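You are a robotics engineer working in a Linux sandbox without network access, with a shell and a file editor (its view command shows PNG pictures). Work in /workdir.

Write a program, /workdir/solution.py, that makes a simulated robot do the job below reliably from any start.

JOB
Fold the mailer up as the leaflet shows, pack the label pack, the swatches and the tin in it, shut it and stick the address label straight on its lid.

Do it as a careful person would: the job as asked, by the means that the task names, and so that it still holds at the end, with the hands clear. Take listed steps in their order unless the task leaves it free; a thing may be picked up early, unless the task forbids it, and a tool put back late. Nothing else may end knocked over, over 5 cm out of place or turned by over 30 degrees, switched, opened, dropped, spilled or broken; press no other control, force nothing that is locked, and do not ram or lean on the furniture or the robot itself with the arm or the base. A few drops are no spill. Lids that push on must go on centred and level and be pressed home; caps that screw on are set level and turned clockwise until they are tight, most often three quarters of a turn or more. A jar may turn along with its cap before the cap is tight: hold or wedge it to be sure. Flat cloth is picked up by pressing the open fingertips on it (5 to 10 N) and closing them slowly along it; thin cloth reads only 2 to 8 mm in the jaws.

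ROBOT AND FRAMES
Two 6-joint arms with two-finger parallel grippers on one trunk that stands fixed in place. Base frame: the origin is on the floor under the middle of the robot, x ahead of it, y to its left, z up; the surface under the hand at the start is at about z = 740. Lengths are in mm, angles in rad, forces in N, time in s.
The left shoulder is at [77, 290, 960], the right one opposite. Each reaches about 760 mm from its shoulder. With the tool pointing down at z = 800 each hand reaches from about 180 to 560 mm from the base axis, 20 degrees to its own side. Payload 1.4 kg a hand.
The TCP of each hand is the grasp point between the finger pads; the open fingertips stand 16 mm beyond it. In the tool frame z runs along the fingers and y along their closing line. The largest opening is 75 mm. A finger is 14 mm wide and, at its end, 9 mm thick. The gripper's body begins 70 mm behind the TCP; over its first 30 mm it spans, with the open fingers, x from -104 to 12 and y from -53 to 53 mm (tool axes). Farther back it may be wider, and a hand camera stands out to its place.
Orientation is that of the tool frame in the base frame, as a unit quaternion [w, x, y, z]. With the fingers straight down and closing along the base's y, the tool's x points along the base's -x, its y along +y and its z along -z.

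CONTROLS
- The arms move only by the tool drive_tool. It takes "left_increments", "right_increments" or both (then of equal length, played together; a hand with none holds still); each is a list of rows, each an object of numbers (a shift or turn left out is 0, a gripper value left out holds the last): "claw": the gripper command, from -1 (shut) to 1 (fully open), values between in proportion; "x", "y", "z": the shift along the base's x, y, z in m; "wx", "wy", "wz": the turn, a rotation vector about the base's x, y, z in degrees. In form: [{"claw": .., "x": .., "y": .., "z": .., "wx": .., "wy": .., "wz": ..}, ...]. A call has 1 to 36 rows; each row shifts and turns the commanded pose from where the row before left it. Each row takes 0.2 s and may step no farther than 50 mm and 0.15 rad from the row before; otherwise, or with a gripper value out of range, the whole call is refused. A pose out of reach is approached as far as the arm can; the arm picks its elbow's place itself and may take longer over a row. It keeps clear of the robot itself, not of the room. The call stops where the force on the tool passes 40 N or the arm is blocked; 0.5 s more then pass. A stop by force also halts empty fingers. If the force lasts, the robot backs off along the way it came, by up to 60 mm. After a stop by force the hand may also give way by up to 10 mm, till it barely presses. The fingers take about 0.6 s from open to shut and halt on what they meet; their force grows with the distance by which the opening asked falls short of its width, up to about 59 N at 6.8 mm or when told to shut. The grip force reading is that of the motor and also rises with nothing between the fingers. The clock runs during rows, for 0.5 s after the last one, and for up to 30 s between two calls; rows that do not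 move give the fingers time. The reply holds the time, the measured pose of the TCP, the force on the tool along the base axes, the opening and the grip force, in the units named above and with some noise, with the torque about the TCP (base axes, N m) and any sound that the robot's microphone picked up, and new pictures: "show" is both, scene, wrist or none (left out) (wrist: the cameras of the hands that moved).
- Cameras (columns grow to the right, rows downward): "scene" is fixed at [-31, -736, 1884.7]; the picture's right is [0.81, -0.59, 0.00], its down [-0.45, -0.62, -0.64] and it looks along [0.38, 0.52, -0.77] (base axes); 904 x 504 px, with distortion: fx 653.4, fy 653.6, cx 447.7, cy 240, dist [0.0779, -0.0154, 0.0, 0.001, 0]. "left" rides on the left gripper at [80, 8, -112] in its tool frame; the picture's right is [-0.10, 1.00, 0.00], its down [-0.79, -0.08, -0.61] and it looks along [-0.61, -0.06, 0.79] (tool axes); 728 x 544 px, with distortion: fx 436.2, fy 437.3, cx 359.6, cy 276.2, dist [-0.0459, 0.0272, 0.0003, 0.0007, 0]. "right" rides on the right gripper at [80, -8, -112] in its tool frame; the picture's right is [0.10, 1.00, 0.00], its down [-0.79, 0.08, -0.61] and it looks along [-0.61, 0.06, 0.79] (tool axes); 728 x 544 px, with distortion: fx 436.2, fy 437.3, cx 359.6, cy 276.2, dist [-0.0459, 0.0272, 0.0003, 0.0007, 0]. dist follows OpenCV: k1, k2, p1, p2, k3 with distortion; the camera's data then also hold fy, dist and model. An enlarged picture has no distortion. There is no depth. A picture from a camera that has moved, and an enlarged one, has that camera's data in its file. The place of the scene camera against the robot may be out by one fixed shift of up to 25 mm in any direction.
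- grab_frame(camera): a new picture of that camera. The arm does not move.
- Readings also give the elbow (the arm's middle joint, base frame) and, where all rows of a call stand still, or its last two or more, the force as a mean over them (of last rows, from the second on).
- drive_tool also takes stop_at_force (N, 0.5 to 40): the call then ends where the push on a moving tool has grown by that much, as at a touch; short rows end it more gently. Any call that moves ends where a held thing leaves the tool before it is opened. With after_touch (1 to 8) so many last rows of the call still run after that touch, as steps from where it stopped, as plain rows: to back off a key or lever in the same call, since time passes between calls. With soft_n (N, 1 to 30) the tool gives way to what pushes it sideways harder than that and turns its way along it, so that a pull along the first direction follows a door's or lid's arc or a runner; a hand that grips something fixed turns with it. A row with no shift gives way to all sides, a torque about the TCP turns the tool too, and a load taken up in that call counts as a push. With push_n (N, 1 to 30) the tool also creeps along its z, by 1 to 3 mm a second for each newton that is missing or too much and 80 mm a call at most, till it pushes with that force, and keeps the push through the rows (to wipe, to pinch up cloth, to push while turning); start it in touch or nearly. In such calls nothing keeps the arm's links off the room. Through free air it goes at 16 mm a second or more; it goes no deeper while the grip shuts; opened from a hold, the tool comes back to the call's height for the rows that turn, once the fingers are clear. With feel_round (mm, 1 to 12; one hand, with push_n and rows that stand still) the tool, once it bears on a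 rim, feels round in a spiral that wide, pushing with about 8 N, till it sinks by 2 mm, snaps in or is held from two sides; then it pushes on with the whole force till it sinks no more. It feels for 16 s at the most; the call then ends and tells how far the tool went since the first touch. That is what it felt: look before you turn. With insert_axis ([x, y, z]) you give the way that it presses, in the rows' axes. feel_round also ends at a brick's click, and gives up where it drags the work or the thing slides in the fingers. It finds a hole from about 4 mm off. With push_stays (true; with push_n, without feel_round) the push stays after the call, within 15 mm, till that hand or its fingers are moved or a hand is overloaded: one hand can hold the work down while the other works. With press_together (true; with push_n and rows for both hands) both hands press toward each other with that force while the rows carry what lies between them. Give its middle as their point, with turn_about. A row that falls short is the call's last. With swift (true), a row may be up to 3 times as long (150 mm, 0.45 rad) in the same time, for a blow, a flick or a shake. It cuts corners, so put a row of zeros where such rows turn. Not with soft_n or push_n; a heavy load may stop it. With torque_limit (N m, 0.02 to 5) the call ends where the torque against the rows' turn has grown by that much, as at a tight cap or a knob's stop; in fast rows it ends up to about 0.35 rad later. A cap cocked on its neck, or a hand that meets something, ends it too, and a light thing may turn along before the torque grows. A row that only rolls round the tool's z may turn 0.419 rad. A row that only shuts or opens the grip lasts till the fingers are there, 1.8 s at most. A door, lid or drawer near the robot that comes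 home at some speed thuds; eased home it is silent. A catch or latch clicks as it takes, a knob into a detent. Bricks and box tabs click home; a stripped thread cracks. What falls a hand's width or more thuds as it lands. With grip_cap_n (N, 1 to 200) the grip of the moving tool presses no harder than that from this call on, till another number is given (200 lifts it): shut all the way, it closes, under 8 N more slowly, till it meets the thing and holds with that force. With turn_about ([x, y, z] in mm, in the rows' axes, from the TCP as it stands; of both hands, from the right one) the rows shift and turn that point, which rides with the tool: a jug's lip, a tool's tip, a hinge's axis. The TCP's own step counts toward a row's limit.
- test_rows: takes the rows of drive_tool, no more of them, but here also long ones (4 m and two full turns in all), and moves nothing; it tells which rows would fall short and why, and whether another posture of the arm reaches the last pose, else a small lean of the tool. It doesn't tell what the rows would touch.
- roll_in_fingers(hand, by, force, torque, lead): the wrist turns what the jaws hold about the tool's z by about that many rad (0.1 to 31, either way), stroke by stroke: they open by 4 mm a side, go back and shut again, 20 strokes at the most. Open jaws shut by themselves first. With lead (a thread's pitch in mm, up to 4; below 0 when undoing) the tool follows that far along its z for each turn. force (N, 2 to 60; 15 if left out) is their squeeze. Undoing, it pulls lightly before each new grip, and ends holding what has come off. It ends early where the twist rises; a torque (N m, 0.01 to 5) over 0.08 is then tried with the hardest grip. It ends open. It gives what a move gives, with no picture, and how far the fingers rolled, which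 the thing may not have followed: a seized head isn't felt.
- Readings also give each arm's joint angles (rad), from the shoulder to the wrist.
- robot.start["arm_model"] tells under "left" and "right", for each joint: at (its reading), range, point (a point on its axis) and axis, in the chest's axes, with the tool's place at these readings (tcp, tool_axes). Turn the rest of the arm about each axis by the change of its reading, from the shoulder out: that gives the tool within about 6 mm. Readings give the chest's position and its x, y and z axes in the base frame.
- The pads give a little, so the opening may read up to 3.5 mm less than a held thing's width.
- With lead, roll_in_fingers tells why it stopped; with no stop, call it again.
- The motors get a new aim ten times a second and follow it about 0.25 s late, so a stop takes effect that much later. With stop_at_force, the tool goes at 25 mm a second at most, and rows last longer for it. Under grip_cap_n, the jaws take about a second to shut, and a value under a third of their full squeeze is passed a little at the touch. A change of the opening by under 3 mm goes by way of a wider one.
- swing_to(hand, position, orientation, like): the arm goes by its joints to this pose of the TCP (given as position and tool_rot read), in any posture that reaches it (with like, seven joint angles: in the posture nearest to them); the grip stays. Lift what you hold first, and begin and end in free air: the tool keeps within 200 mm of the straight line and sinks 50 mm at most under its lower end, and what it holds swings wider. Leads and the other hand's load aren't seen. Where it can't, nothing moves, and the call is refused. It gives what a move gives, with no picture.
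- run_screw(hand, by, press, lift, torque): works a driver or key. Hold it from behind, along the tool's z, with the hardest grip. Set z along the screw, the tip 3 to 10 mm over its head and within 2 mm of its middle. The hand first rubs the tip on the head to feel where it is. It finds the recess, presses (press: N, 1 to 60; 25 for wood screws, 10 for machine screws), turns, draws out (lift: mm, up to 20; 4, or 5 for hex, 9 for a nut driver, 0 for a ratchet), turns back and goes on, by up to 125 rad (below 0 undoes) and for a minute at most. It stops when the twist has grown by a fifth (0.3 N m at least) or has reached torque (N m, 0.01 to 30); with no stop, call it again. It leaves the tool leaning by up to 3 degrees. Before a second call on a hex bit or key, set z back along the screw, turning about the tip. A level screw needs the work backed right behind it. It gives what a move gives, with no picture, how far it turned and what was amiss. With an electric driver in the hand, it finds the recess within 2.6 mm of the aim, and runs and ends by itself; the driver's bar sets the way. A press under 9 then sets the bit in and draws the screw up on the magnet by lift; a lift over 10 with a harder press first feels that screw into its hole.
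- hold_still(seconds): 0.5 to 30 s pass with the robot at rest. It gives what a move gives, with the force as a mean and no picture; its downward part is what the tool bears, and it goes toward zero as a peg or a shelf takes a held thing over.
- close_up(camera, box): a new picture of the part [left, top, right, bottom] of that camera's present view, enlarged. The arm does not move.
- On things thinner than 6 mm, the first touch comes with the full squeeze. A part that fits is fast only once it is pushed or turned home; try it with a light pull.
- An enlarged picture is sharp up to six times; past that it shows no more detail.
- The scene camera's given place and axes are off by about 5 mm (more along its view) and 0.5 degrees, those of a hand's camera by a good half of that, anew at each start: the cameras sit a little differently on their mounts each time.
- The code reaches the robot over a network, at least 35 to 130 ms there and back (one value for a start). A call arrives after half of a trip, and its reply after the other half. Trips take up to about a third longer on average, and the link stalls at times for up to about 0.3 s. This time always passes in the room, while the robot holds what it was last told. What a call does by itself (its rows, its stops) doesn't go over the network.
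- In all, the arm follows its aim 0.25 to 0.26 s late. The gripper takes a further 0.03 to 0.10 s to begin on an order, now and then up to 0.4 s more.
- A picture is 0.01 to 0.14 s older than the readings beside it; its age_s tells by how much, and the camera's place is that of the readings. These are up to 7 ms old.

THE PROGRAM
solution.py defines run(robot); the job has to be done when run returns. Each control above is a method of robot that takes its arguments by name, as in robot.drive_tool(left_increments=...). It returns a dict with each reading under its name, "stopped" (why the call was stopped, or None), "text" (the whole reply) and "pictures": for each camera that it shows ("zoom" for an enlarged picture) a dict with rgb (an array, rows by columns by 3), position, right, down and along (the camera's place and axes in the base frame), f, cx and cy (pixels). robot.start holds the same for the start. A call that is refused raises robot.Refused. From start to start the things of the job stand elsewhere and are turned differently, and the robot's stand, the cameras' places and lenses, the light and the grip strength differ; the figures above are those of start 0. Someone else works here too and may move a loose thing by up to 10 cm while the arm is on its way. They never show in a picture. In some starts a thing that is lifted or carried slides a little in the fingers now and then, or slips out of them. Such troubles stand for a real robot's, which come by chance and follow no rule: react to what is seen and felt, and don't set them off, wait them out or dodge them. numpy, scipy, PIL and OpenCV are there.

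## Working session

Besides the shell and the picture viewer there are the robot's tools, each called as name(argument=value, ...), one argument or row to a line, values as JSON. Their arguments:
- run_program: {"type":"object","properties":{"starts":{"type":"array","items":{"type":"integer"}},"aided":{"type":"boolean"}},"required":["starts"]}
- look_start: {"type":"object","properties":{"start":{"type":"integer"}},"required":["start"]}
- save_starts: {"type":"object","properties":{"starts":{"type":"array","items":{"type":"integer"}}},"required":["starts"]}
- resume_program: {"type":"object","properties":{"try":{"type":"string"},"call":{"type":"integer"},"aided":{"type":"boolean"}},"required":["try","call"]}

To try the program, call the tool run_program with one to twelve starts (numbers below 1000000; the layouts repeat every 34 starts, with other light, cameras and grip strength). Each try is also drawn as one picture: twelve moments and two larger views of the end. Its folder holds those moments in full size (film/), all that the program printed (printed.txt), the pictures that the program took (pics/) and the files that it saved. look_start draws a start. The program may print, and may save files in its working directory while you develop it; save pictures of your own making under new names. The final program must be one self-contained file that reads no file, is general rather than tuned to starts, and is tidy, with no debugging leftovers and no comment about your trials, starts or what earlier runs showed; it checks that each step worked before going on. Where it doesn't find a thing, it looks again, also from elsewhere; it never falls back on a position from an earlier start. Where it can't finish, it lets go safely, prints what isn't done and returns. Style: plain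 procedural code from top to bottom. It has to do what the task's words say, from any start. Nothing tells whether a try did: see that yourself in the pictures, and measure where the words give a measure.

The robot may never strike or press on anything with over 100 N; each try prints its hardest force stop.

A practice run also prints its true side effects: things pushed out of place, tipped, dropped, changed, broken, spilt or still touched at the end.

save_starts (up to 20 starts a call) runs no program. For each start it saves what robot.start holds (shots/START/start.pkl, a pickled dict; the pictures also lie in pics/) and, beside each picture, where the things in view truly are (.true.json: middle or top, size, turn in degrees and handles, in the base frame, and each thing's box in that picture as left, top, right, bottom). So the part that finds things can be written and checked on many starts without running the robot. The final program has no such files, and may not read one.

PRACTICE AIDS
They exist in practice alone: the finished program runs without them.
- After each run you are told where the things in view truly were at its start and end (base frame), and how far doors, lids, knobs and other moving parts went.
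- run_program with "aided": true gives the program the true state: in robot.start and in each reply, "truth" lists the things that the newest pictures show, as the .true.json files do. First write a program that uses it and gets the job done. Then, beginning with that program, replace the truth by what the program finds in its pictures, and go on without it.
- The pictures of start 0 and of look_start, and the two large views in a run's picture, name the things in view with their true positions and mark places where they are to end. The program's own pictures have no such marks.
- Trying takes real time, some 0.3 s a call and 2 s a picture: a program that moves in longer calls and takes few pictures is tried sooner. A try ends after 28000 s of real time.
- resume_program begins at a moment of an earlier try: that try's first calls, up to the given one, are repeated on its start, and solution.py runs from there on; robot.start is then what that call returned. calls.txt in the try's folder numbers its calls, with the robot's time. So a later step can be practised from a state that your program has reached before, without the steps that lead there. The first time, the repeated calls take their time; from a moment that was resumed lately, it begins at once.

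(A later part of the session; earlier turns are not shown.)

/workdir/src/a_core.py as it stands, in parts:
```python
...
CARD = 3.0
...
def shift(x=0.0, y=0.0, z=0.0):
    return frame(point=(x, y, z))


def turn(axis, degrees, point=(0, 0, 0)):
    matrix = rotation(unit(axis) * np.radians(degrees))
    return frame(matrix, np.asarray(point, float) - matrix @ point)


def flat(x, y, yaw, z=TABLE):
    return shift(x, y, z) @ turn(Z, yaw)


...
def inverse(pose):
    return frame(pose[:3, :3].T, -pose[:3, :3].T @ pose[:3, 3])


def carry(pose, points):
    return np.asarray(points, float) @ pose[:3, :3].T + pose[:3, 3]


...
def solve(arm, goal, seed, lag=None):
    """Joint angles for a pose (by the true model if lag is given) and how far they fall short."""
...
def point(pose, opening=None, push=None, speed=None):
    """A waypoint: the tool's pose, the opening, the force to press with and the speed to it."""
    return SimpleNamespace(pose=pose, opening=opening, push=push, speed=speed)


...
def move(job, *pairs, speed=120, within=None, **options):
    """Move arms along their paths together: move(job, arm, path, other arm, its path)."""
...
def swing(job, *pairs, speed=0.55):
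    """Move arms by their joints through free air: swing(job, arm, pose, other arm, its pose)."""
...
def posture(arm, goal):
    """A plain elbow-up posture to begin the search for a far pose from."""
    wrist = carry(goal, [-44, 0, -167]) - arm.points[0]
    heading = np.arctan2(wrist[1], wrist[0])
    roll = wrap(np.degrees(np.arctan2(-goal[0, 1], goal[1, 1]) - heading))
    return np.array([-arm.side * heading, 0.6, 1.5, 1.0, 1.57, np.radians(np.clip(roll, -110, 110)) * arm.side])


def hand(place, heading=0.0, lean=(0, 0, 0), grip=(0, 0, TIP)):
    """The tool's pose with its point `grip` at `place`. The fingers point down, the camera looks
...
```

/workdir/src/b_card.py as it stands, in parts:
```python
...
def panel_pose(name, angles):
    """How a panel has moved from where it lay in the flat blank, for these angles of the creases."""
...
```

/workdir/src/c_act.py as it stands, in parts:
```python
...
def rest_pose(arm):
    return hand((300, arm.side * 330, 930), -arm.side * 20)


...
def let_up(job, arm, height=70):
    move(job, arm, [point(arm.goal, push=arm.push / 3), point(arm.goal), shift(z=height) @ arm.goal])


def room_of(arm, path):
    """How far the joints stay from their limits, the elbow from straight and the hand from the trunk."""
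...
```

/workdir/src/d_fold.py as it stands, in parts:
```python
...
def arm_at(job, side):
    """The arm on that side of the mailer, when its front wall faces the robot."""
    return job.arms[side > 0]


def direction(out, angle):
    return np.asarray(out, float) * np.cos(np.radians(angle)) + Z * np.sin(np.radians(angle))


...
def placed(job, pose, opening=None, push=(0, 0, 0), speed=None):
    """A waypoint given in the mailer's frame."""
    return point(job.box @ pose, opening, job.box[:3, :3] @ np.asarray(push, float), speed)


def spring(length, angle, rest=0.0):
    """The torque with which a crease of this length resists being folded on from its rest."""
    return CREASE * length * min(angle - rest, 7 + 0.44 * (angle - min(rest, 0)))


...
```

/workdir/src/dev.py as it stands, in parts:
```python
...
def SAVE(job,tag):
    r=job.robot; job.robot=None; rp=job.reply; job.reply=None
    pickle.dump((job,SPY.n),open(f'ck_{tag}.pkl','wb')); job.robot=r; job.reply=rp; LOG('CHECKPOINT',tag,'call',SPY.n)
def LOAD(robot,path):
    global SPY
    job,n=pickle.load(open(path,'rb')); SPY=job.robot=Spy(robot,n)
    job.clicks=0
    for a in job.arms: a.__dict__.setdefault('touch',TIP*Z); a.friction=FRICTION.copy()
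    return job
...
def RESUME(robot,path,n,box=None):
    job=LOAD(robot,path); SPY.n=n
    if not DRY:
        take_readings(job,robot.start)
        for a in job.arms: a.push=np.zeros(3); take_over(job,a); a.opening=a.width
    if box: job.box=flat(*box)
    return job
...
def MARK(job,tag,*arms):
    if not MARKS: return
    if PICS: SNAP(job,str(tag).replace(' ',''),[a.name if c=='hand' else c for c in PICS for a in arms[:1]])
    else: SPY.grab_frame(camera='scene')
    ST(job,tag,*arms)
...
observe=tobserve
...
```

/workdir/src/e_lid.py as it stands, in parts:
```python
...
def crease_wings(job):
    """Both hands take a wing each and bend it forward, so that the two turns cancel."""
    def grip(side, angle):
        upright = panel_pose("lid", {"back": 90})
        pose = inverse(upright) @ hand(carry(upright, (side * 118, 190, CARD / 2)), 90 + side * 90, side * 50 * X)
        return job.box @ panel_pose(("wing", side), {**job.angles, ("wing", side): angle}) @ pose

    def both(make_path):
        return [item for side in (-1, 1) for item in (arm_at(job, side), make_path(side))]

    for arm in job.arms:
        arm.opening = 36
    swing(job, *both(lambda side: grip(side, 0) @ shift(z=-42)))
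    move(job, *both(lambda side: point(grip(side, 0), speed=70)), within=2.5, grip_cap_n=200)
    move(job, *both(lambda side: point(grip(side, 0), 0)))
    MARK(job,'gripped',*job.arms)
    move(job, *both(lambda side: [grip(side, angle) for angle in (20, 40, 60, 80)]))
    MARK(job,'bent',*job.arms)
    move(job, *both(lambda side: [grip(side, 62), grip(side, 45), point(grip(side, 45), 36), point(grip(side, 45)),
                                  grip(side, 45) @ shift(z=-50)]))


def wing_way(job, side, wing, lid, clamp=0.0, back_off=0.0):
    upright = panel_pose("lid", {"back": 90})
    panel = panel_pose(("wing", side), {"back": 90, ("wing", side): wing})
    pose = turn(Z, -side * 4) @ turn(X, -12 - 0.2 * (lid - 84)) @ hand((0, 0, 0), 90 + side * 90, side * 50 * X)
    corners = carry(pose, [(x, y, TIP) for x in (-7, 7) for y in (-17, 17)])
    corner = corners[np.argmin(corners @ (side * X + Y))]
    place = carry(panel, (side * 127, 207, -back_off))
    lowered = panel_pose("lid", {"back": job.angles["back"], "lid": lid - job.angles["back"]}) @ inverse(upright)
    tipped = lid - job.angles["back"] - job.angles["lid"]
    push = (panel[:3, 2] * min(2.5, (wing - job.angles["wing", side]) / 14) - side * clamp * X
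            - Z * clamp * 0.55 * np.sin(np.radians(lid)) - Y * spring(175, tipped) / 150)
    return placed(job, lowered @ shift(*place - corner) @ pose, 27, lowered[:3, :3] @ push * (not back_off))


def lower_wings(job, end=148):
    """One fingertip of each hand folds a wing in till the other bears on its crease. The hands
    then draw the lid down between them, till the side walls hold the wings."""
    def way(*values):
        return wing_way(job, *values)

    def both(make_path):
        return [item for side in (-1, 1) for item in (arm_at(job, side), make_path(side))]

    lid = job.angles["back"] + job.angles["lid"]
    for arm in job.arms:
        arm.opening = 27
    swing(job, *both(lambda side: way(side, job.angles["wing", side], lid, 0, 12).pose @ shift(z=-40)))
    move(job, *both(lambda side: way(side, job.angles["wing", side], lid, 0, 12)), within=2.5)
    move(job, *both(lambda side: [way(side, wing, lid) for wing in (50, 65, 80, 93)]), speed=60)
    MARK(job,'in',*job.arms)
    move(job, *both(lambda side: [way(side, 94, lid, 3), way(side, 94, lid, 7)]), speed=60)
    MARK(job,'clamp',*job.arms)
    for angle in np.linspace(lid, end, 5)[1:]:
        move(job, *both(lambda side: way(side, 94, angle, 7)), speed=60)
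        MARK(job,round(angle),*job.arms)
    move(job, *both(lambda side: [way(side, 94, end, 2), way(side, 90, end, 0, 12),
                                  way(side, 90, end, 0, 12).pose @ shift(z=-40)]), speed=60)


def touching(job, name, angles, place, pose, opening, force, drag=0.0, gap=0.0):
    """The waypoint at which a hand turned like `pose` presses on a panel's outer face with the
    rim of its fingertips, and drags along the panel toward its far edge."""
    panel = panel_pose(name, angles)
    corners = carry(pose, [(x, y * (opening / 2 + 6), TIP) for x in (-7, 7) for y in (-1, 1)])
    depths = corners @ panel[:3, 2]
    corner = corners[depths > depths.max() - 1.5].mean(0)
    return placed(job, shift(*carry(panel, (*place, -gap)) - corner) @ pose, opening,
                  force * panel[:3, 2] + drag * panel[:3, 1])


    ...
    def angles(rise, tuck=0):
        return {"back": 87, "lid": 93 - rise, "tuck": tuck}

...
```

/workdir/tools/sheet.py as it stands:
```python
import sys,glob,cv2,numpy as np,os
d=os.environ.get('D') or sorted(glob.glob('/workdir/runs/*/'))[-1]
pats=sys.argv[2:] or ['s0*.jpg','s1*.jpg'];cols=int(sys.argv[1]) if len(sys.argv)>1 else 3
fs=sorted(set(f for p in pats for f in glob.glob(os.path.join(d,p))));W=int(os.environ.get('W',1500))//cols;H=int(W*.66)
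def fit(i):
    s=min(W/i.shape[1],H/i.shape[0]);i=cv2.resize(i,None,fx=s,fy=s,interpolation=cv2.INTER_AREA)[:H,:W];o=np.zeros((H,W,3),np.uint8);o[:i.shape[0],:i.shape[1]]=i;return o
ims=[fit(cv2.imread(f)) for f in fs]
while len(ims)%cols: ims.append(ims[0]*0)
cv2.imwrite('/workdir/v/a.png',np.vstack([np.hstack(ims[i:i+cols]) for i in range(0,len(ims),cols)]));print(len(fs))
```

```bash
cd /workdir; ./l2 12 250; python3 tools/sheet.py 3
```

```text
[456 742s] ==> lW=82 rW=80 box=[400, -15, 741],-90,t0
[463 752s] 58  l:tip[-55.5  44.7 106.3] err[-2.  -1.3 -2. ] F[-0.1  4.1  2.2] w0 F=89 B=91 L=25 lW=82 box=[398, -15, 741],-89,t0
[465 753s] 36  l:tip[-59.   26.9  90. ] err[-5.6 -6.2 -7. ] F[-0.8  3.7  2. ] w0 F=89 B=91 L=25 lW=82 box=[380, -20, 741],-82,t0
[469 759s] (35, 40)  l:tip[-64.7  31.5  84.6] err[-11.3  -1.1 -11.8] F[-1.1  3.9  1.2] w0 r:tip[ 18.9 -68.7 130.3] err[-1.  -6.  -2.2] F[-0.1 -0.9  4.6] w0 B=90 L=26 T=103 lW=82 rW=80 box=[374, 28, 741],-85,t0
[471 760s] (35, 80)  l:tip[-64.6  32.1  85. ] err[-11.2  -0.5 -11.4] F[-1.2  2.9  1.6] w0 r:tip[ 22.  -62.4 104.2] err[ 3.   3.7 -0.4] F[ 1.9 -3.4  5.5] w0 B=90 L=26 T=123 lW=82 rW=80 box=[376, 26, 741],-83,t0
[473 762s] (35, 108)  l:tip[-64.8  38.6  86.6] err[-11.4   6.   -9.8] F[-1.5  3.5  1.4] w0 r:tip[ 25.2 -23.5 100.6] err[ 6.1 27.4  6. ] F[ 3.1 -4.9  1.5] w0 F=89 B=90 L=24 T=131 lW=81 rW=80 box=[392, 18, 741],-69,t0
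[475 763s] (21, 103)  l:tip[-64.   40.1  85. ] err[-10.6  13.   -1.9] F[-3.4  3.8  6.3] w0 r:tip[ 18.  -11.9  93.2] err[-6.6 46.  26.9] F[ 1.8 -3.8  6.1] w0 F=89 B=90 L=23 T=142 lW=80 rW=79 box=[391, 18, 742],-69,t0
[477 766s] out  l:tip[-64.2  39.7  77.5] err[-10.5  21.2  -1.7] F[-1.4  4.7  9.1] w0 r:tip[ 22.5 -71.9 150.5] err[3.5 3.8 1.4] F[ 0.5 -0.1 -0.6] w0 B=90 L=23 T=63 lW=80 rW=79 box=[391, 18, 741],-69,t0
[481 770s] home  l:tip[-65.   51.6  70.7] err[-11.4  34.   -0.8] F[-3.1  5.6 10.8] w0 r:tip[ 14.3 -20.   83.8] err[-5.5  9.4 13.6] F[ 5.  -8.9 21.1] w0 F=89 B=90 L=26 T=136 lW=82 rW=80 box=[394, 17, 746],-68,t5
[485 778s] free  l:tip[-337.9  -96.9  190.8] err[4.  0.1 0.8] F[0.2 2.7 0.9] w0 L=19 T=73 lW=67 box=[407, 22, 741],-60,t0
[485 778s] CHECKPOINT h call 485
9
```

View /workdir/v/a.png

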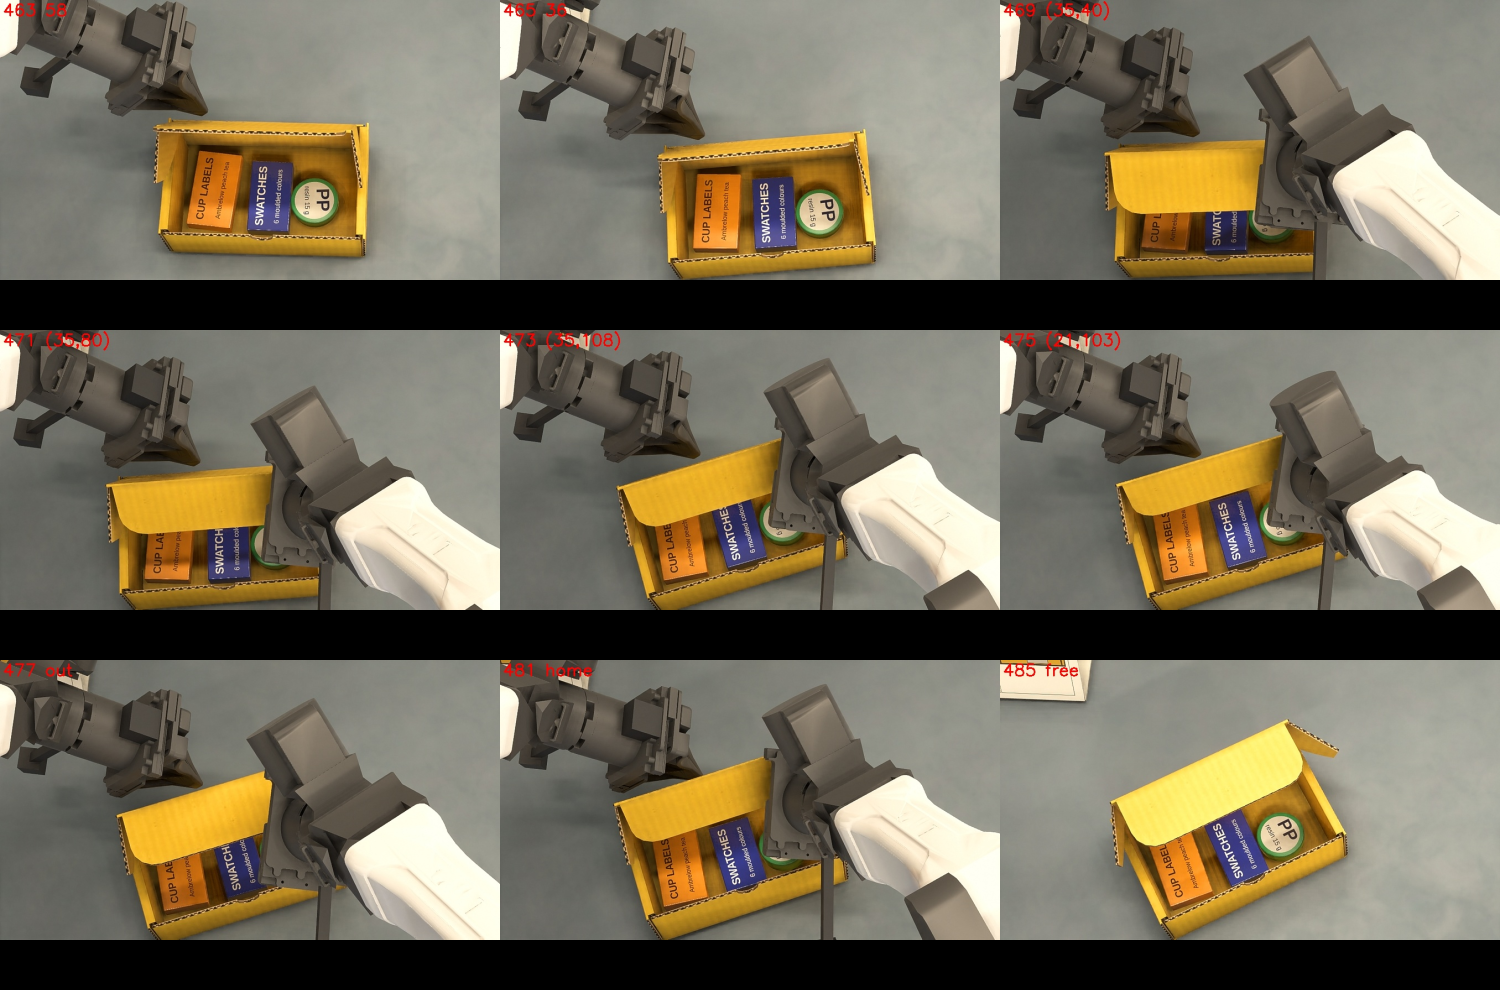

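```bash
cd /workdir
cat >> src/e_lid.py <<'E'


def wing_grip(job, side, angle):
    upright = panel_pose("lid", {"back": 90})
    pose = inverse(upright) @ hand(carry(upright, (side * 118, 190, CARD / 2)), 90 + side * 90, side * 50 * X)
    return job.box @ panel_pose(("wing", side), {**job.angles, ("wing", side): angle}) @ pose


def fold_tuck(job):
    """The left hand holds the lid by a wing. The right one pushes the tuck over with one finger
    and squeezes it against the lid."""
    left, right = job.arms
    lid = panel_pose("lid", job.angles) @ shift(30, 236.4, CARD / 2) @ turn(X, -90)

    def way(angle, radius, opening, pressing=1):
        along, normal = direction(Y, 90 + angle), direction(Y, 180 + angle)
        finger = along * radius - normal * CARD / 2 + Y * np.interp(angle, [70, 110], [6.5, 0])
        pose = hand(finger + Y * (opening / 2 - 6.5 + np.interp(angle, [0, 70], [6.5, 6.5])) - 3 * X + 4 * Z, 180,
                    (32, np.interp(angle, [0, 100], [-12, 0]), 0))
        return placed(job, lid @ pose, opening, lid[:3, :3] @ normal * pressing * spring(164, max(angle, 0)) / radius)

    def squeezing(forward, opening):
        return placed(job, lid @ hand((0, -forward, -27), 180, 32 * X), opening)

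    grip = wing_grip(job, -1, job.angles["wing", -1])
    path = [way(-25, 46, 0), way(0, 44, 0), way(25, 43, 0), way(50, 42, 0), way(58, 41, 20), way(66, 40, 40),
            way(74, 39, 60), way(95, 38, 60), way(115, 37, 60), way(133, 36, 60)]
    left.opening, right.opening = 36, 0
    swing(job, left, grip @ shift(z=-42), right, shift(z=45) @ path[0].pose)
    move(job, left, point(grip, speed=70), right, point(path[0].pose, speed=70), within=2.5, grip_cap_n=200)
    move(job, left, [point(grip, 0), point(grip), point(grip, push=-4 * Z), point(grip, push=-8 * Z)])
    MARK(job,'held',left,right)
    move(job, right, path[1:4], speed=70)
    MARK(job,50,left,right)
    move(job, right, path[4:8], speed=70)
    MARK(job,95,left,right)
    move(job, right, path[8:], speed=70)
    MARK(job,133,left,right)
    move(job, right, [squeezing(10, 44), squeezing(6, 28), squeezing(3, 14), squeezing(2, 6), squeezing(2, 0),
                      squeezing(2, 0)])
    MARK(job,'squeezed',left,right)
    move(job, right, [squeezing(6, 28), squeezing(12, 50), way(133, 36, 60, 0), way(110, 37, 60, 0), way(85, 38, 60, 0),
                      shift(z=40) @ way(85, 38, 60).pose])
    move(job, left, [point(grip), point(grip, 36), point(grip), grip @ shift(z=-50)])
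E
cat > src/x12.py <<'E'
def run(robot):
    global PICS
    job=RESUME(robot,'/workdir/runs/069_start7/ck_f2.pkl',431); L,R=job.arms
    PICS=('scene',)
    if not DRY: observe(job)
    job.angles['lid']=-1; job.angles['back']=85
    fold_tuck(job)
    swing(job,R,rest_pose(R))
    if not DRY: observe(job)
    SAVE(job,'g')
    job.angles['lid']=-1; job.angles['back']=85
    lower_wings(job,166)
    MARK(job,'free',L)
    swing(job,L,rest_pose(L),R,rest_pose(R))
    MARK(job,'free',L)
E
sed -i 's/turn(X, -12 - 0.2 \* (lid - 84))/turn(X, np.interp(lid, [84, 140, 180], [-12, -23, -55]))/' src/e_lid.py
./mk x12.py; python3 tools/dry.py 7 2>&1 | grep -E '!!|EXC|time|rror'
```

```text
[432 0s] !! fold_tuck hands 110  table 176 LIMIT right j3 -0.02
[444 13s] !! fold_tuck hands 42  table 147 LIMIT right j4 0.05
[447 20s] !! lower_wings hands 283  table 164 LIMIT right j4 0.02
time 39
```

```bash
cd /workdir; python3 - <<'E'
s=open('src/e_lid.py').read()
s=s.replace("(32, np.interp(angle, [0, 100], [-12, 0]), 0))","(38, np.interp(angle, [0, 100], [-22, 0]), 0))").replace("180, 32 * X), opening)","180, 38 * X), opening)")
s+='''

def squeeze_wings(job):
    """Both hands push a wing in with one finger and squeeze it against the lid."""
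    lid = panel_pose("lid", job.angles) @ shift(0, 186, CARD / 2) @ turn(X, -90)

    def way(side, angle, radius, opening, pressing=1):
        along = carry(turn(Z, -side * angle), side * X)
        normal = np.cross(side * along, Z) * 1.0
        finger = side * 87.3 * X + along * radius - normal * CARD / 2 + Y * np.interp(angle, [70, 110], [6.5, 0])
        pose = hand(finger + Y * opening / 2 + side * 2 * X, 90 + side * 90, side * LEAN * X)
        force = spring(105, angle, job.angles["wing", side]) / radius
        return placed(job, lid @ pose, opening, lid[:3, :3] @ normal * pressing * max(0, force))

    def squeezing(side, forward, opening):
        return placed(job, lid @ hand((side * 62, -forward, 0), 90 + side * 90, side * LEAN * X), opening)

    def both(make_path):
        return [item for side in (-1, 1) for item in (arm_at(job, side), make_path(side))]

    for arm in job.arms:
        arm.opening = 60
    swing(job, *both(lambda side: way(side, 25, 42, 60).pose @ shift(z=-40)))
    move(job, *both(lambda side: way(side, 25, 42, 60)), within=2.5)
    move(job, *both(lambda side: [way(side, angle, 38, 60) for angle in (45, 70, 95, 115, 133)]), speed=70)
    MARK(job,133,*job.arms)
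    move(job, *both(lambda side: [squeezing(side, *stage) for stage in ((10, 44), (6, 28), (3, 14), (2, 6), (2, 0), (2, 0))]))
    MARK(job,'squeezed',*job.arms)
    move(job, *both(lambda side: [squeezing(side, 6, 28), squeezing(side, 12, 50)]
                    + [way(side, angle, 38, 60, 0) for angle in (133, 110, 85)]
                    + [way(side, 85, 38, 60).pose @ shift(z=-40)]))
LEAN=76


def push_lid(job):
    right = job.arms[1]

    def way(rise, force, gap=0):
        return touching(job, "lid", {"back": 86, "lid": 94 - rise}, (0, 205), hand((0, 0, 0), 180, (40, 0, 0)), 0,
                        force, -force * 0.5 * np.sin(np.radians(rise)), gap)
    right.opening = 0
    swing(job, right, way(90, 0, 20).pose @ shift(z=-100))
    move(job, right, way(90, 0, 20))
    move(job, right, [way(90, 0), way(75, 1), way(60, 1.5)], speed=60)
    MARK(job,60,right)
    move(job, right, [way(45, 2), way(32, 2.5)], speed=60)
    MARK(job,32,right)
    move(job, right, [way(15, 3), way(0, 4)], speed=60)
    MARK(job,0,right)
    move(job, right, [way(-3, 8), way(-3, 14)], speed=60)
    MARK(job,'home',right)
    let_up(job, right, 120)
'''
open('src/e_lid.py','w').write(s)
s=open('src/x12.py').read()
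s=s.replace("lower_wings(job,166)","""squeeze_wings(job)
    swing(job,L,rest_pose(L),R,rest_pose(R))
    if not DRY: observe(job)
    SAVE(job,'g2')
    push_lid(job)""")
open('src/x12.py','w').write(s)
E
./mk x12.py; python3 tools/dry.py 7 2>&1 | grep -E '!!|EXC|time|rror'
```

```text
[447 19s] !! squeeze_wings hands 308  table 64 LIMIT right j4 0.03
time 50
```

resume_program(
  try="runs/069_start7",
  call=431,
  aided=true,
)

```text
start 7: the program ran to its end; ended at 740 s after 22 calls; force stops 0; side effects: none; picture: runs/071_start7/film.png
truly, at the start (base frame, mm): mailer middle [362.0, -96.0, 741.0], turned -94.0 degrees; label pack middle [389.0, 230.0, 748.0], turned -74.0 degrees; mailer inside top [366.0, -96.0, 743.0], turned -94.0 degrees; address label middle [540.0, -438.0, 815.0], turned -63.0 degrees; mailer left front ear middle [282.0, 31.0, 741.0], turned to -0.0 degrees (shut 90.0, open 0.0); mailer right outer wall middle [353.0, -226.0, 741.0], turned to -0.0 degrees (shut 90.0, open 0.0); mailer right wall top middle [351.0, -260.0, 741.0], turned to 0.0 degrees (shut 90.0, open 0.0); mailer right front ear middle [265.0, -210.0, 741.0], turned to -0.0 degrees (shut 90.0, open 0.0); mailer left outer wall middle [372.0, 34.0, 741.0], turned to -0.0 degrees (shut 90.0, open 0.0); mailer right back ear middle [443.0, -223.0, 741.0], turned to 0.0 degrees (shut 90.0, open 0.0); mailer left wall top middle [374.0, 69.0, 741.0], turned to 0.0 degrees (shut 90.0, open 0.0); mailer right inner wall middle [348.0, -295.0, 741.0], turned to 0.0 degrees (shut 90.0, open 0.0); mailer left inner wall middle [377.0, 103.0, 741.0], turned to 0.0 degrees (shut 90.0, open 0.0); mailer front wall middle [272.0, -89.0, 741.0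], turned to 0.0 degrees (shut 90.0, open 0.0); mailer back wall middle [453.0, -102.0, 741.0], turned to -0.0 degrees (shut 90.0, open 0.0); mailer left back ear middle [460.0, 19.0, 741.0], turned to 0.0 degrees (shut 90.0, open 0.0)
truly, at the end (base frame, mm): mailer middle [360.0, 14.0, 741.0], turned -110.0 degrees; label pack middle [383.0, 65.0, 751.0], turned -26.0 degrees; mailer inside top [364.0, 12.0, 743.0], turned -110.0 degrees; swatches middle [358.0, 13.0, 751.0], turned -21.0 degrees; tin middle [340.0, -30.0, 751.0], turned 166.0 degrees; address label middle [540.0, -438.0, 815.0], turned -63.0 degrees; mailer left lid wing middle [450.0, 92.0, 863.0], turned to 38.2 degrees (shut 90.0, open 0.0); mailer left wall top middle [393.0, 103.0, 805.0], turned to 85.4 degrees (shut 90.0, open 0.0); mailer left outer wall middle [394.0, 106.0, 773.0], turned to 89.6 degrees (shut 90.0, open 0.0); mailer left inner wall middle [392.0, 99.0, 774.0], turned to 93.9 degrees (shut 90.0, open 0.0); mailer left back ear middle [427.0, 90.0, 774.0], turned to 89.5 degrees (shut 90.0, open 0.0); mailer tuck flap middle [435.0, -14.0, 946.0], turned to 1.4 degrees (shut 90.0, open 0.0); mailer left front ear middle [362.0, 114.0, 772.0], turned to 89.5 degrees (shut 90.0, open 0.0); mailer lid middle [427.0, -11.0, 861.0], turned to -0.0 degrees (shut 90.0, open 0.0); mailer back wall middle [418.0, -8.0, 773.0], turned to 84.1 degrees (shut 90.0, open 0.0); mailer front wall middle [304.0, 34.0, 773.0], turned to 89.1 degrees (shut 90.0, open 0.0)
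truly, parts that move: mailer left front ear turns from 90 (shut) to 0 (open) degrees: -0 at the start, -0 to 89.5 on the way, 89.5 at the end; mailer right outer wall turns from 90 (shut) to 0 (open) degrees: -0 at the start, -0 to 89.5 on the way, 89.5 at the end; mailer right wall top turns from 90 (shut) to 0 (open) degrees: 0 at the start, 0 to 88.4 on the way, 88.3 at the end; mailer right front ear turns from 90 (shut) to 0 (open) degrees: -0 at the start, -0 to 89.5 on the way, 89.5 at the end; mailer left outer wall turns from 90 (shut) to 0 (open) degrees: -0 at the start, -0 to 89.6 on the way, 89.6 at the end; mailer right back ear turns from 90 (shut) to 0 (open) degrees: 0 at the start, 0 to 89.6 on the way, 89.6 at the end; mailer left wall top turns from 90 (shut) to 0 (open) degrees: 0 at the start, 0 to 85.6 on the way, 85.4 at the end; mailer right inner wall turns from 90 (shut) to 0 (open) degrees: 0 at the start, 0 to 91.1 on the way, 91.1 at the end
```

```bash
cd /workdir; ./l2 12 250; python3 tools/sheet.py 3
```

```text
[434 717s] ==> lW=38 rW=40 box=[394, -16, 741],-89,t0
[440 725s] held  l:tip[-111.5   50.8  133.2] err[-0.1 -1.9 -0.6] F[0.  1.5 2.7] w2 r:tip[ 25.7 107.3 221.8] err[-1.3 -1.   1.8] F[-1.2  3.2  0.4] w0 B=84 lW=38 rW=40 box=[394, -16, 741],-88,t0
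[442 727s] 50  l:tip[-110.7   48.2  133. ] err[ 0.7 -4.5 -0.9] F[ 1.6 -1.   6.3] w2 r:tip[ 24.1  54.9 220.7] err[-2.9 -0.3  8.1] F[ 1.7 -2.5  4. ] w0 B=84 T=8 lW=48 rW=40 box=[374, -2, 742],-101,t0
[444 729s] 95  l:tip[-109.6   47.1  133.1] err[ 1.8 -5.6 -0.8] F[ 2.  -0.1  5.2] w2 r:tip[ 24.9  77.  215.1] err[-2.1  5.8 34.4] F[ 3.9 -1.3 17.5] w60 B=84 L=1 T=4 lW=52 rW=40 box=[367, 4, 741],-105,t0
[446 730s] 133  l:tip[-110.5   47.3  133.5] err[ 1.  -5.4 -0.4] F[-0.3  1.   5.1] w2 r:tip[ 36.7 106.2 132.1] err[  9.7  29.1 -26.3] F[ 0.8 -3.   0.4] w60 B=84 T=1 lW=54 rW=40 box=[365, 7, 743],-107,t1
[448 733s] squeezed  l:tip[-110.8   47.3  133.5] err[ 0.6 -5.4 -0.4] F[0.5 0.3 5. ] w2 r:tip[ 31.4  70.5 151.3] err[ 1.4 -1.2 -0.1] F[ 1.3 -4.4 -0.5] w0 B=84 T=2 lW=56 rW=40 box=[364, 8, 743],-108,t1
[452 740s] ==> F=89 B=84 T=1 lW=38 box=[360, 14, 741],-110,t0
[452 740s] CHECKPOINT g call 452
[452 740s] EXC Trouble('the left hand cannot reach [561. 159. 879.]') [('run', 'squeeze_wings(job)'), ('squeeze_wings', 'swing(job, *both(lambda side: way(side, 25, 42, 60'), ('swing', 'move(job, *(item for pair in zip(arms, paths) for ')]
[453 740s] F=89 B=84 T=1 lW=38 box=[360, 14, 741],-110,t0
5
```

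View /workdir/v/a.png

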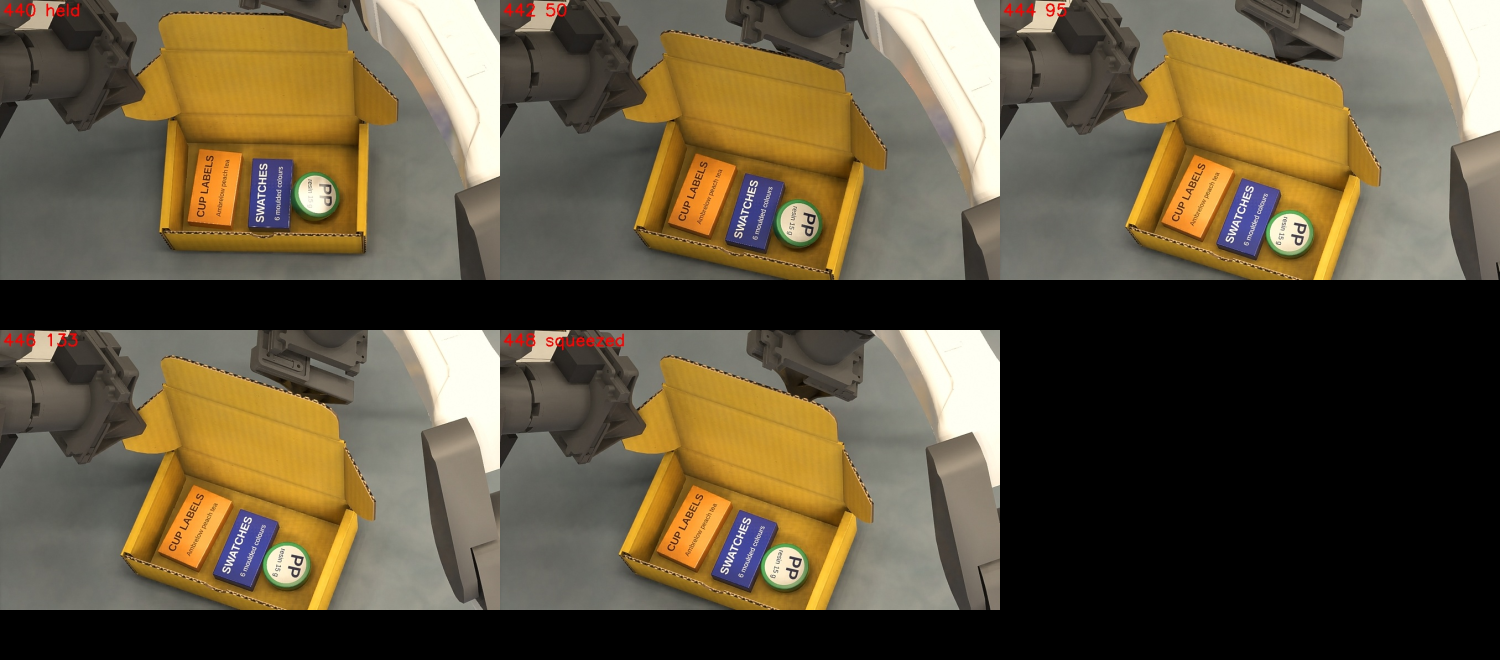

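```bash
cd /workdir
python3 - <<'E'
s=open('src/e_lid.py').read()
a=s.index('def fold_tuck'); b=s.index('def squeeze_wings')
s=s[:a]+'''def fold_tuck(job):
    """The lid rests on its wings. One finger pushes the tuck over, and the jaws squeeze it against the lid."""
    right = job.arms[1]
    lid = panel_pose("lid", job.angles) @ shift(5, 236.4, CARD / 2) @ turn(X, -90)

    def way(angle, radius, opening, pressing=1):
        along, normal = direction(Y, 90 + angle), direction(Y, 180 + angle)
        finger = along * radius - normal * CARD / 2 + Y * np.interp(angle, [70, 110], [6.5, 0])
        pose = shift(*finger) @ turn(X, np.interp(angle, [0, 50, 100], [35, 15, 0])) @ hand(Y * opening / 2 + 2 * Z, 180, 20 * X)
        push = lid[:3, :3] @ normal * spring(164, max(angle, 0)) / radius - 1.5 * Z * (angle >= 0)
        return placed(job, lid @ pose, opening, push * pressing)

    def squeezing(forward, opening):
        return placed(job, lid @ hand((0, -forward, -27), 180, 20 * X), opening)

    path = [way(-14, 62, 0), way(-9, 46, 0), way(20, 45, 0), way(50, 42, 0), way(58, 41, 20), way(66, 40, 40),
            way(74, 39, 60), way(95, 38, 60), way(115, 37, 60), way(133, 36, 60)]
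    right.opening = 0
    swing(job, right, shift(0, -150, 40) @ path[0].pose)
    move(job, right, [shift(z=35) @ path[0].pose, path[0].pose], within=2.5, grip_cap_n=200)
    move(job, right, path[1:4], speed=60)
    MARK(job,50,right)
    move(job, right, path[4:8], speed=70)
    MARK(job,95,right)
    move(job, right, path[8:], speed=70)
    MARK(job,133,right)
    move(job, right, [squeezing(10, 44), squeezing(6, 28), squeezing(3, 14), squeezing(2, 6), squeezing(2, 0),
                      squeezing(2, 0)])
    MARK(job,'squeezed',right)
    move(job, right, [squeezing(6, 28), squeezing(12, 50), way(133, 36, 60, 0), way(110, 37, 60, 0), way(85, 38, 60, 0),
                      shift(z=40) @ way(85, 38, 60).pose])


'''+s[b:]
s=s.replace("way(side, 25, 42, 60)","way(side, 62, 42, 60)").replace("for angle in (45, 70, 95, 115, 133)","for angle in (80, 95, 115, 133)")
s=s.replace("way(90, 0, 20)","way(68, 0, 25)").replace("[way(90, 0), way(75, 1), way(60, 1.5)]","[way(68, 0), way(58, 1.5)]")
open('src/e_lid.py','w').write(s)
open('src/x12.py','w').write('''def run(robot):
    global PICS
    job=RESUME(robot,'/workdir/runs/069_start7/ck_g.pkl',453); L,R=job.arms
    PICS=('scene',)
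    if not DRY: observe(job)
    job.angles['lid']=25; job.angles['back']=88
    fold_tuck(job)
    swing(job,R,rest_pose(R))
    if not DRY: observe(job)
    SAVE(job,'g')
    job.angles['lid']=23; job.angles['back']=88; job.angles['wing',1]=job.angles['wing',-1]=45
    squeeze_wings(job)
    swing(job,L,rest_pose(L),R,rest_pose(R))
    if not DRY: observe(job)
    SAVE(job,'g2')
    push_lid(job)
    MARK(job,'free',L)
    swing(job,L,rest_pose(L),R,rest_pose(R))
    MARK(job,'free',L)
''')
E
./mk x12.py; python3 tools/dry.py 7 2>&1 | grep -E '!!|EXC|time|rror'
```

```text
time 51
```

resume_program(
  try="runs/069_start7",
  call=453,
  aided=true,
)

```text
start 7: the program ran to its end; ended at 766 s after 19 calls; force stops 0; side effects: none; picture: runs/072_start7/film.png
truly, at the start (base frame, mm): mailer middle [362.0, -96.0, 741.0], turned -94.0 degrees; label pack middle [389.0, 230.0, 748.0], turned -74.0 degrees; mailer inside top [366.0, -96.0, 743.0], turned -94.0 degrees; address label middle [540.0, -438.0, 815.0], turned -63.0 degrees; mailer left front ear middle [282.0, 31.0, 741.0], turned to -0.0 degrees (shut 90.0, open 0.0); mailer right outer wall middle [353.0, -226.0, 741.0], turned to -0.0 degrees (shut 90.0, open 0.0); mailer right wall top middle [351.0, -260.0, 741.0], turned to 0.0 degrees (shut 90.0, open 0.0); mailer right front ear middle [265.0, -210.0, 741.0], turned to -0.0 degrees (shut 90.0, open 0.0); mailer left outer wall middle [372.0, 34.0, 741.0], turned to -0.0 degrees (shut 90.0, open 0.0); mailer right back ear middle [443.0, -223.0, 741.0], turned to 0.0 degrees (shut 90.0, open 0.0); mailer left wall top middle [374.0, 69.0, 741.0], turned to 0.0 degrees (shut 90.0, open 0.0); mailer right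 inner wall middle [348.0, -295.0, 741.0], turned to 0.0 degrees (shut 90.0, open 0.0); mailer left inner wall middle [377.0, 103.0, 741.0], turned to 0.0 degrees (shut 90.0, open 0.0); mailer front wall middle [272.0, -89.0, 741.0], turned to 0.0 degrees (shut 90.0, open 0.0); mailer back wall middle [453.0, -102.0, 741.0], turned to -0.0 degrees (shut 90.0, open 0.0); mailer left back ear middle [460.0, 19.0, 741.0], turned to 0.0 degrees (shut 90.0, open 0.0)
truly, at the end (base frame, mm): mailer middle [419.0, -14.0, 741.0], turned -98.0 degrees; label pack middle [430.0, 43.0, 751.0], turned -13.0 degrees; mailer inside top [423.0, -14.0, 743.0], turned -98.0 degrees; swatches middle [414.0, -14.0, 751.0], turned -9.0 degrees; tin middle [402.0, -60.0, 751.0], turned 174.0 degrees; address label middle [540.0, -438.0, 815.0], turned -63.0 degrees; mailer right lid wing middle [408.0, -101.0, 831.0], turned to 87.7 degrees (shut 90.0, open 0.0); mailer right wall top middle [406.0, -108.0, 804.0], turned to 93.5 degrees (shut 90.0, open 0.0); mailer right outer wall middle [406.0, -111.0, 773.0], turned to 89.6 degrees (shut 90.0, open 0.0); mailer right inner wall middle [407.0, -104.0, 773.0], turned to 85.9 degrees (shut 90.0, open 0.0); mailer left lid wing middle [433.0, 73.0, 831.0], turned to 87.8 degrees (shut 90.0, open 0.0); mailer right back ear middle [438.0, -112.0, 771.0], turned to 89.5 degrees (shut 90.0, open 0.0); mailer left wall top middle [433.0, 81.0, 805.0], turned to 85.4 degrees (shut 90.0, open 0.0); mailer left front ear middle [400.0, 85.0, 772.0], turned to 89.5 degrees (shut 90.0, open 0.0); mailer left outer wall middle [433.0, 84.0, 773.0], turned to 89.6 degrees (shut 90.0, open 0.0); mailer left inner wall middle [432.0, 77.0, 774.0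], turned to 93.9 degrees (shut 90.0, open 0.0)
truly, parts that move: mailer left front ear turns from 90 (shut) to 0 (open) degrees: -0 at the start, -0 to 89.5 on the way, 89.5 at the end; mailer right outer wall turns from 90 (shut) to 0 (open) degrees: -0 at the start, -0 to 89.6 on the way, 89.6 at the end; mailer right wall top turns from 90 (shut) to 0 (open) degrees: 0 at the start, 0 to 93.5 on the way, 93.5 at the end; mailer right front ear turns from 90 (shut) to 0 (open) degrees: -0 at the start, -0 to 89.5 on the way, 89.5 at the end; mailer left outer wall turns from 90 (shut) to 0 (open) degrees: -0 at the start, -0 to 89.6 on the way, 89.6 at the end; mailer right back ear turns from 90 (shut) to 0 (open) degrees: 0 at the start, 0 to 89.5 on the way, 89.5 at the end; mailer left wall top turns from 90 (shut) to 0 (open) degrees: 0 at the start, 0 to 85.4 on the way, 85.4 at the end; mailer right inner wall turns from 90 (shut) to 0 (open) degrees: 0 at the start, 0 to 91.1 on the way, 85.9 at the end
```

```bash
cd /workdir; ./l2 12 250; python3 tools/sheet.py 4
```

```text
[456 742s] ==> lW=82 rW=80 box=[400, -15, 741],-90,t0
[462 754s] 50  r:tip[  8.8 -33.5 166.9] err[  3.8 -15.  -20.7] F[ 1.1 -0.4  0.9] w0 F=89 B=91 L=45 T=10 lW=88 rW=88 box=[408, -15, 741],-89,t0
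[464 756s] 95  r:tip[ 14.3   3.4 148.1] err[  9.3  -7.5 -20.3] F[ 1.3 -3.1  2.5] w60 F=89 B=91 L=54 T=8 lW=88 rW=88 box=[407, -16, 741],-89,t0
[466 757s] 133  r:tip[  9.5  52.5 151.9] err[ 4.5 25.2  0.8] F[ 2.3 -3.4  0.8] w60 F=89 B=91 L=53 T=8 lW=88 rW=88 box=[456, -9, 741],-89,t0
[468 759s] squeezed  r:tip[  2.8  34.8 146.3] err[-2.2  9.6  2.1] F[ 1.1 -0.4 -0.2] w0 F=89 B=91 L=48 T=8 lW=88 rW=88 box=[460, -6, 742],-89,t0
[471 765s] ==> lW=88 rW=88 box=[419, -14, 741],-98,t0
[471 765s] CHECKPOINT g call 471
[471 765s] EXC Trouble('the left hand cannot reach [474. 149. 877.]') [('run', 'squeeze_wings(job)'), ('squeeze_wings', 'swing(job, *both(lambda side: way(side, 62, 42, 60'), ('swing', 'move(job, *(item for pair in zip(arms, paths) for ')]
[472 765s] lW=88 rW=88 box=[419, -14, 741],-98,t0
4
```

View /workdir/v/a.png

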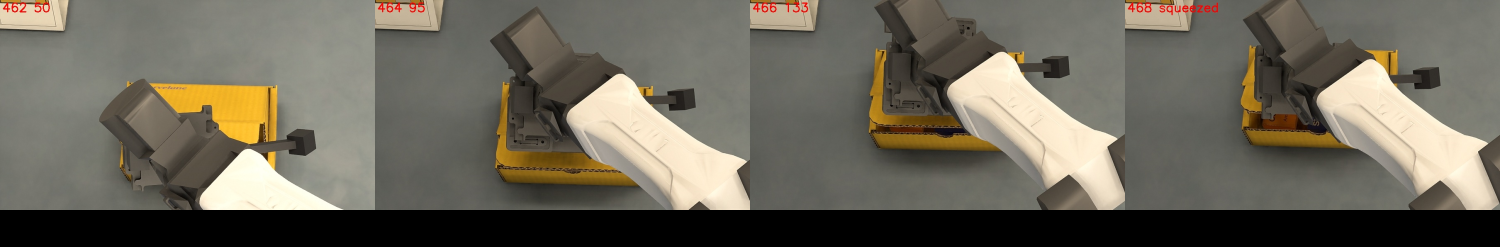

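```bash
cd /workdir
cat > src/x14.py <<'E'
def tg(job,side,lean,T,r=30):
    upright = panel_pose("tuck", {"back": 90})
    pose = inverse(upright) @ hand(carry(upright, (side * 66, 236.4+r, CARD / 2)), 90 + side * 90, side * lean * X)
    return job.box @ panel_pose("tuck", {**job.angles, "tuck": T}) @ pose
def run(robot):
    job=LOAD(robot,'/workdir/runs/065_start7/ck_e.pkl'); L,R=job.arms
    job.angles['lid']=0
    for cx,yaw in((385,-90),(385,-110),(385,-130),(430,-90),(430,-115)):
      for lean in(50,70,85,95):
        job.box=flat(cx,-10,yaw)
        o=[round(room_of(R,[tg(job,1,lean,t) for t in range(0,T+1,10)]),2) for T in(0,60,80,100,120,140,160)]
        q=posture(R,tg(job,1,lean,0))
        for t in range(0,101,10): q=solve(R,tg(job,1,lean,t),q)[0]
        print(cx,yaw,lean,np.array(o).tolist(),np.degrees(q))
    print(np.degrees(R.limits.T))
E
./mk x14.py; python3 tools/dry.py 7 2>&1 | tail -24
```

```text
tail: cannot open 'log.txt' for reading: No such file or directory
385 -90 50 [0.45, 0.45, 0.3, -2.42, -6.26, -7.06, -7.06] [ 27.   41.4 164.9 -88.   66.9 -92.1]
385 -90 70 [0.33, 0.33, 0.24, -1.63, -3.62, -5.56, -7.02] [ 14.2  41.1 153.  -88.   34.1 -91.9]
385 -90 85 [0.1, 0.1, 0.1, -1.01, -1.7, -2.22, -3.07] [  8.4  41.5 141.9 -88.   13.4 -92.8]
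385 -90 95 [-1.56, -2.68, -2.68, -2.68, -2.68, -3.03, -3.64] [   6.4   38.1  134.4  -67.7    2.  -109.1]
385 -110 50 [0.8, 0.4, 0.23, -2.72, -5.0, -7.78, -7.95] [ 43.6  41.7 171.8 -88.  103.5 -94. ]
385 -110 70 [0.54, 0.28, 0.01, -2.82, -5.4, -6.15, -6.15] [ 27.2  40.  175.  -88.   67.1 -93.4]
385 -110 85 [0.41, 0.16, -1.08, -2.03, -3.02, -4.26, -6.27] [ 15.9  38.9 164.5 -88.   40.9 -93.9]
385 -110 95 [-0.87, -1.25, -1.37, -1.42, -1.42, -2.16, -3.13] [ 10.4  37.9 156.2 -88.   25.5 -95.1]
385 -130 50 [0.9, 0.34, 0.2, -1.91, -6.07, -6.07, -6.87] [ 59.2  43.  158.4 -88.  139.1 -96.5]
385 -130 70 [0.51, 0.18, -0.82, -2.78, -7.17, -7.17, -7.17] [ 48.4  42.2 175.  -88.  108.4 -94.5]
385 -130 85 [0.28, 0.01, -1.79, -2.87, -4.89, -6.66, -6.66] [ 35.2  42.8 175.  -88.   80.1 -94.2]
385 -130 95 [-1.12, -1.82, -2.24, -2.67, -3.12, -4.27, -4.81] [ 25.6  40.2 175.  -88.   60.6 -94.5]
430 -90 50 [0.22, 0.22, 0.22, -1.67, -4.69, -7.11, -7.11] [ 22.9  42.6 150.  -88.   62.9 -91.9]
430 -90 70 [0.33, 0.33, 0.33, -1.11, -2.52, -4.26, -6.39] [ 12.2  43.  140.6 -88.   32.2 -91.7]
430 -90 85 [0.09, 0.09, 0.09, 0.02, -1.25, -1.71, -2.38] [  7.4  44.6 130.5 -86.8  12.4 -92.6]
430 -90 95 [-1.36, -2.69, -2.69, -2.69, -2.69, -3.27, -3.81] [   5.7   40.5  121.5  -46.     2.  -118. ]
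430 -115 50 [0.84, 0.52, 0.31, -1.96, -5.18, -7.86, -8.03] [ 40.8  42.  157.3 -88.  105.7 -94.1]
430 -115 70 [0.6, 0.4, 0.08, -2.11, -4.14, -6.9, -6.9] [ 26.6  40.1 161.9 -88.   71.6 -93.6]
430 -115 85 [0.49, 0.19, -0.84, -1.61, -2.32, -3.52, -5.8] [ 16.3  39.1 155.7 -88.   46.3 -93.9]
430 -115 95 [0.02, -0.99, -1.1, -1.17, -1.17, -1.85, -2.68] [ 10.9  38.7 149.6 -88.   30.9 -94.9]
[[-148.  -88.    2.  -88.    2. -118.]
 [ 173.  118.  175.   88.  178.  118.]]
time 0
```

```bash
cd /workdir
python3 - <<'E'
s=open('src/e_lid.py').read()
a=s.index('def wing_grip'); b=s.index('def push_lid')
s=s[:a]+'''def fold_tuck(job):
    """The left hand holds the lid across a wing. The right one pushes the tuck over with one
    finger and squeezes it against the lid."""
    left, right = job.arms
    lid = panel_pose("lid", job.angles) @ shift(0, 236.4, CARD / 2) @ turn(X, -90)

    def way(angle, radius, opening, pressing=1):
        along, normal = direction(Y, 90 + angle), direction(Y, 180 + angle)
        finger = along * radius - normal * CARD / 2 + Y * np.interp(angle, [70, 110], [6.5, 0])
        pose = (shift(*finger + 18 * X) @ turn(X, np.interp(angle, [0, 50, 100], [24, 14, 0]))
                @ hand(Y * opening / 2 + 4 * Z, 180, 36 * X))
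        return placed(job, lid @ pose, opening, lid[:3, :3] @ normal * pressing * spring(164, max(angle, 0)) / radius)

    def squeezing(forward, opening):
        return placed(job, lid @ hand((18, -forward, -27), 180, 36 * X), opening)

    grip = job.box @ lid @ hand((-75, 0, -46), 0, -68 * X)
    path = [way(-20, 46, 0), way(-5, 44, 0), way(22, 44, 0), way(50, 42, 0), way(58, 41, 20), way(66, 40, 40),
            way(74, 39, 60), way(95, 38, 60), way(115, 37, 60), way(133, 36, 60)]
    left.opening, right.opening = 36, 0
    swing(job, left, grip @ shift(z=-85), right, shift(0, -140, 45) @ path[0].pose)
    move(job, left, grip, right, [shift(z=40) @ path[0].pose, path[0].pose], within=2.5, grip_cap_n=200)
    move(job, left, [point(grip, 0), point(grip), point(grip, push=-4 * Z), point(grip, push=-8 * Z)])
    MARK(job,'held',left,right)
    move(job, right, path[1:4], speed=70)
    MARK(job,50,left,right)
    move(job, right, path[4:8], speed=70)
    MARK(job,95,left,right)
    move(job, right, path[8:], speed=70)
    MARK(job,133,left,right)
    move(job, right, [squeezing(10, 44), squeezing(6, 28), squeezing(3, 14), squeezing(2, 6), squeezing(2, 0),
                      squeezing(2, 0)])
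    MARK(job,'squeezed',left,right)
    move(job, right, [squeezing(6, 28), squeezing(12, 50), way(133, 36, 60, 0), way(110, 37, 60, 0), way(85, 38, 60, 0),
                      shift(z=40) @ way(85, 38, 60).pose, shift(0, -160, 40) @ way(85, 38, 60).pose])
    move(job, left, [point(grip), point(grip, 36), point(grip), grip @ shift(z=-75)])


'''+s[b:]
s=s.replace("(side * 118, 190, CARD / 2)), 90 + side * 90, side * 50 * X)","(side * 121, 190, CARD / 2)), 90 + side * 90, side * 56 * X)")
s=s.replace("for angle in (20, 40, 60, 80)","for angle in (20, 40, 60, 73)").replace("grip(side, 62), grip(side, 45)","grip(side, 58), grip(side, 40)").replace("grip(side, 45)","grip(side, 40)")
a=s.index("    move(job, *both(lambda side: [way(side, 94, end, 2)"); b=s.index("def touching")
s=s[:a]+'''    end -= 18
    move(job, *both(lambda side: [way(side, 94, end, 7), way(side, 94, end, 2), way(side, 90, end, 0, 12),
                                  way(side, 90, end, 0, 12).pose @ shift(z=-40)]), speed=60)


'''+s[b:]
s=s.replace("way(68, 0, 25)","way(55, 0, 25)").replace("[way(68, 0), way(58, 1.5)]","[way(55, 0), way(48, 1.5)]").replace("[way(45, 2), way(32, 2.5)]","[way(38, 2), way(28, 2.5)]")
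open('src/e_lid.py','w').write(s)
open('src/x12.py','w').write('''def run(robot):
    global PICS
    job=RESUME(robot,'/workdir/runs/069_start7/ck_f.pkl',419); L,R=job.arms
    PICS=('scene',)
    if not DRY: observe(job)
    job.angles['lid']=-1; job.angles['back']=85; job.angles['wing',1]=job.angles['wing',-1]=0
    fold_tuck(job)
    if not DRY: observe(job)
    SAVE(job,'g')
    job.angles['lid']=-1; job.angles['back']=85; job.angles['wing',1]=job.angles['wing',-1]=0
    crease_wings(job)
    if not DRY: observe(job)
    job.angles['lid']=-1; job.angles['back']=85; job.angles['wing',1]=job.angles['wing',-1]=35
    lower_wings(job,146)
    swing(job,L,rest_pose(L))
    if not DRY: observe(job)
    SAVE(job,'g2')
    push_lid(job)
    swing(job,L,rest_pose(L),R,rest_pose(R))
    MARK(job,'free',L)
''')
E
./mk x12.py; python3 tools/dry.py 7 2>&1 | grep -E '!!|EXC|time|rror'
```

```text
[441 30s] !! lower_wings hands 224  table 164 LIMIT right j4 0.05
time 64
```

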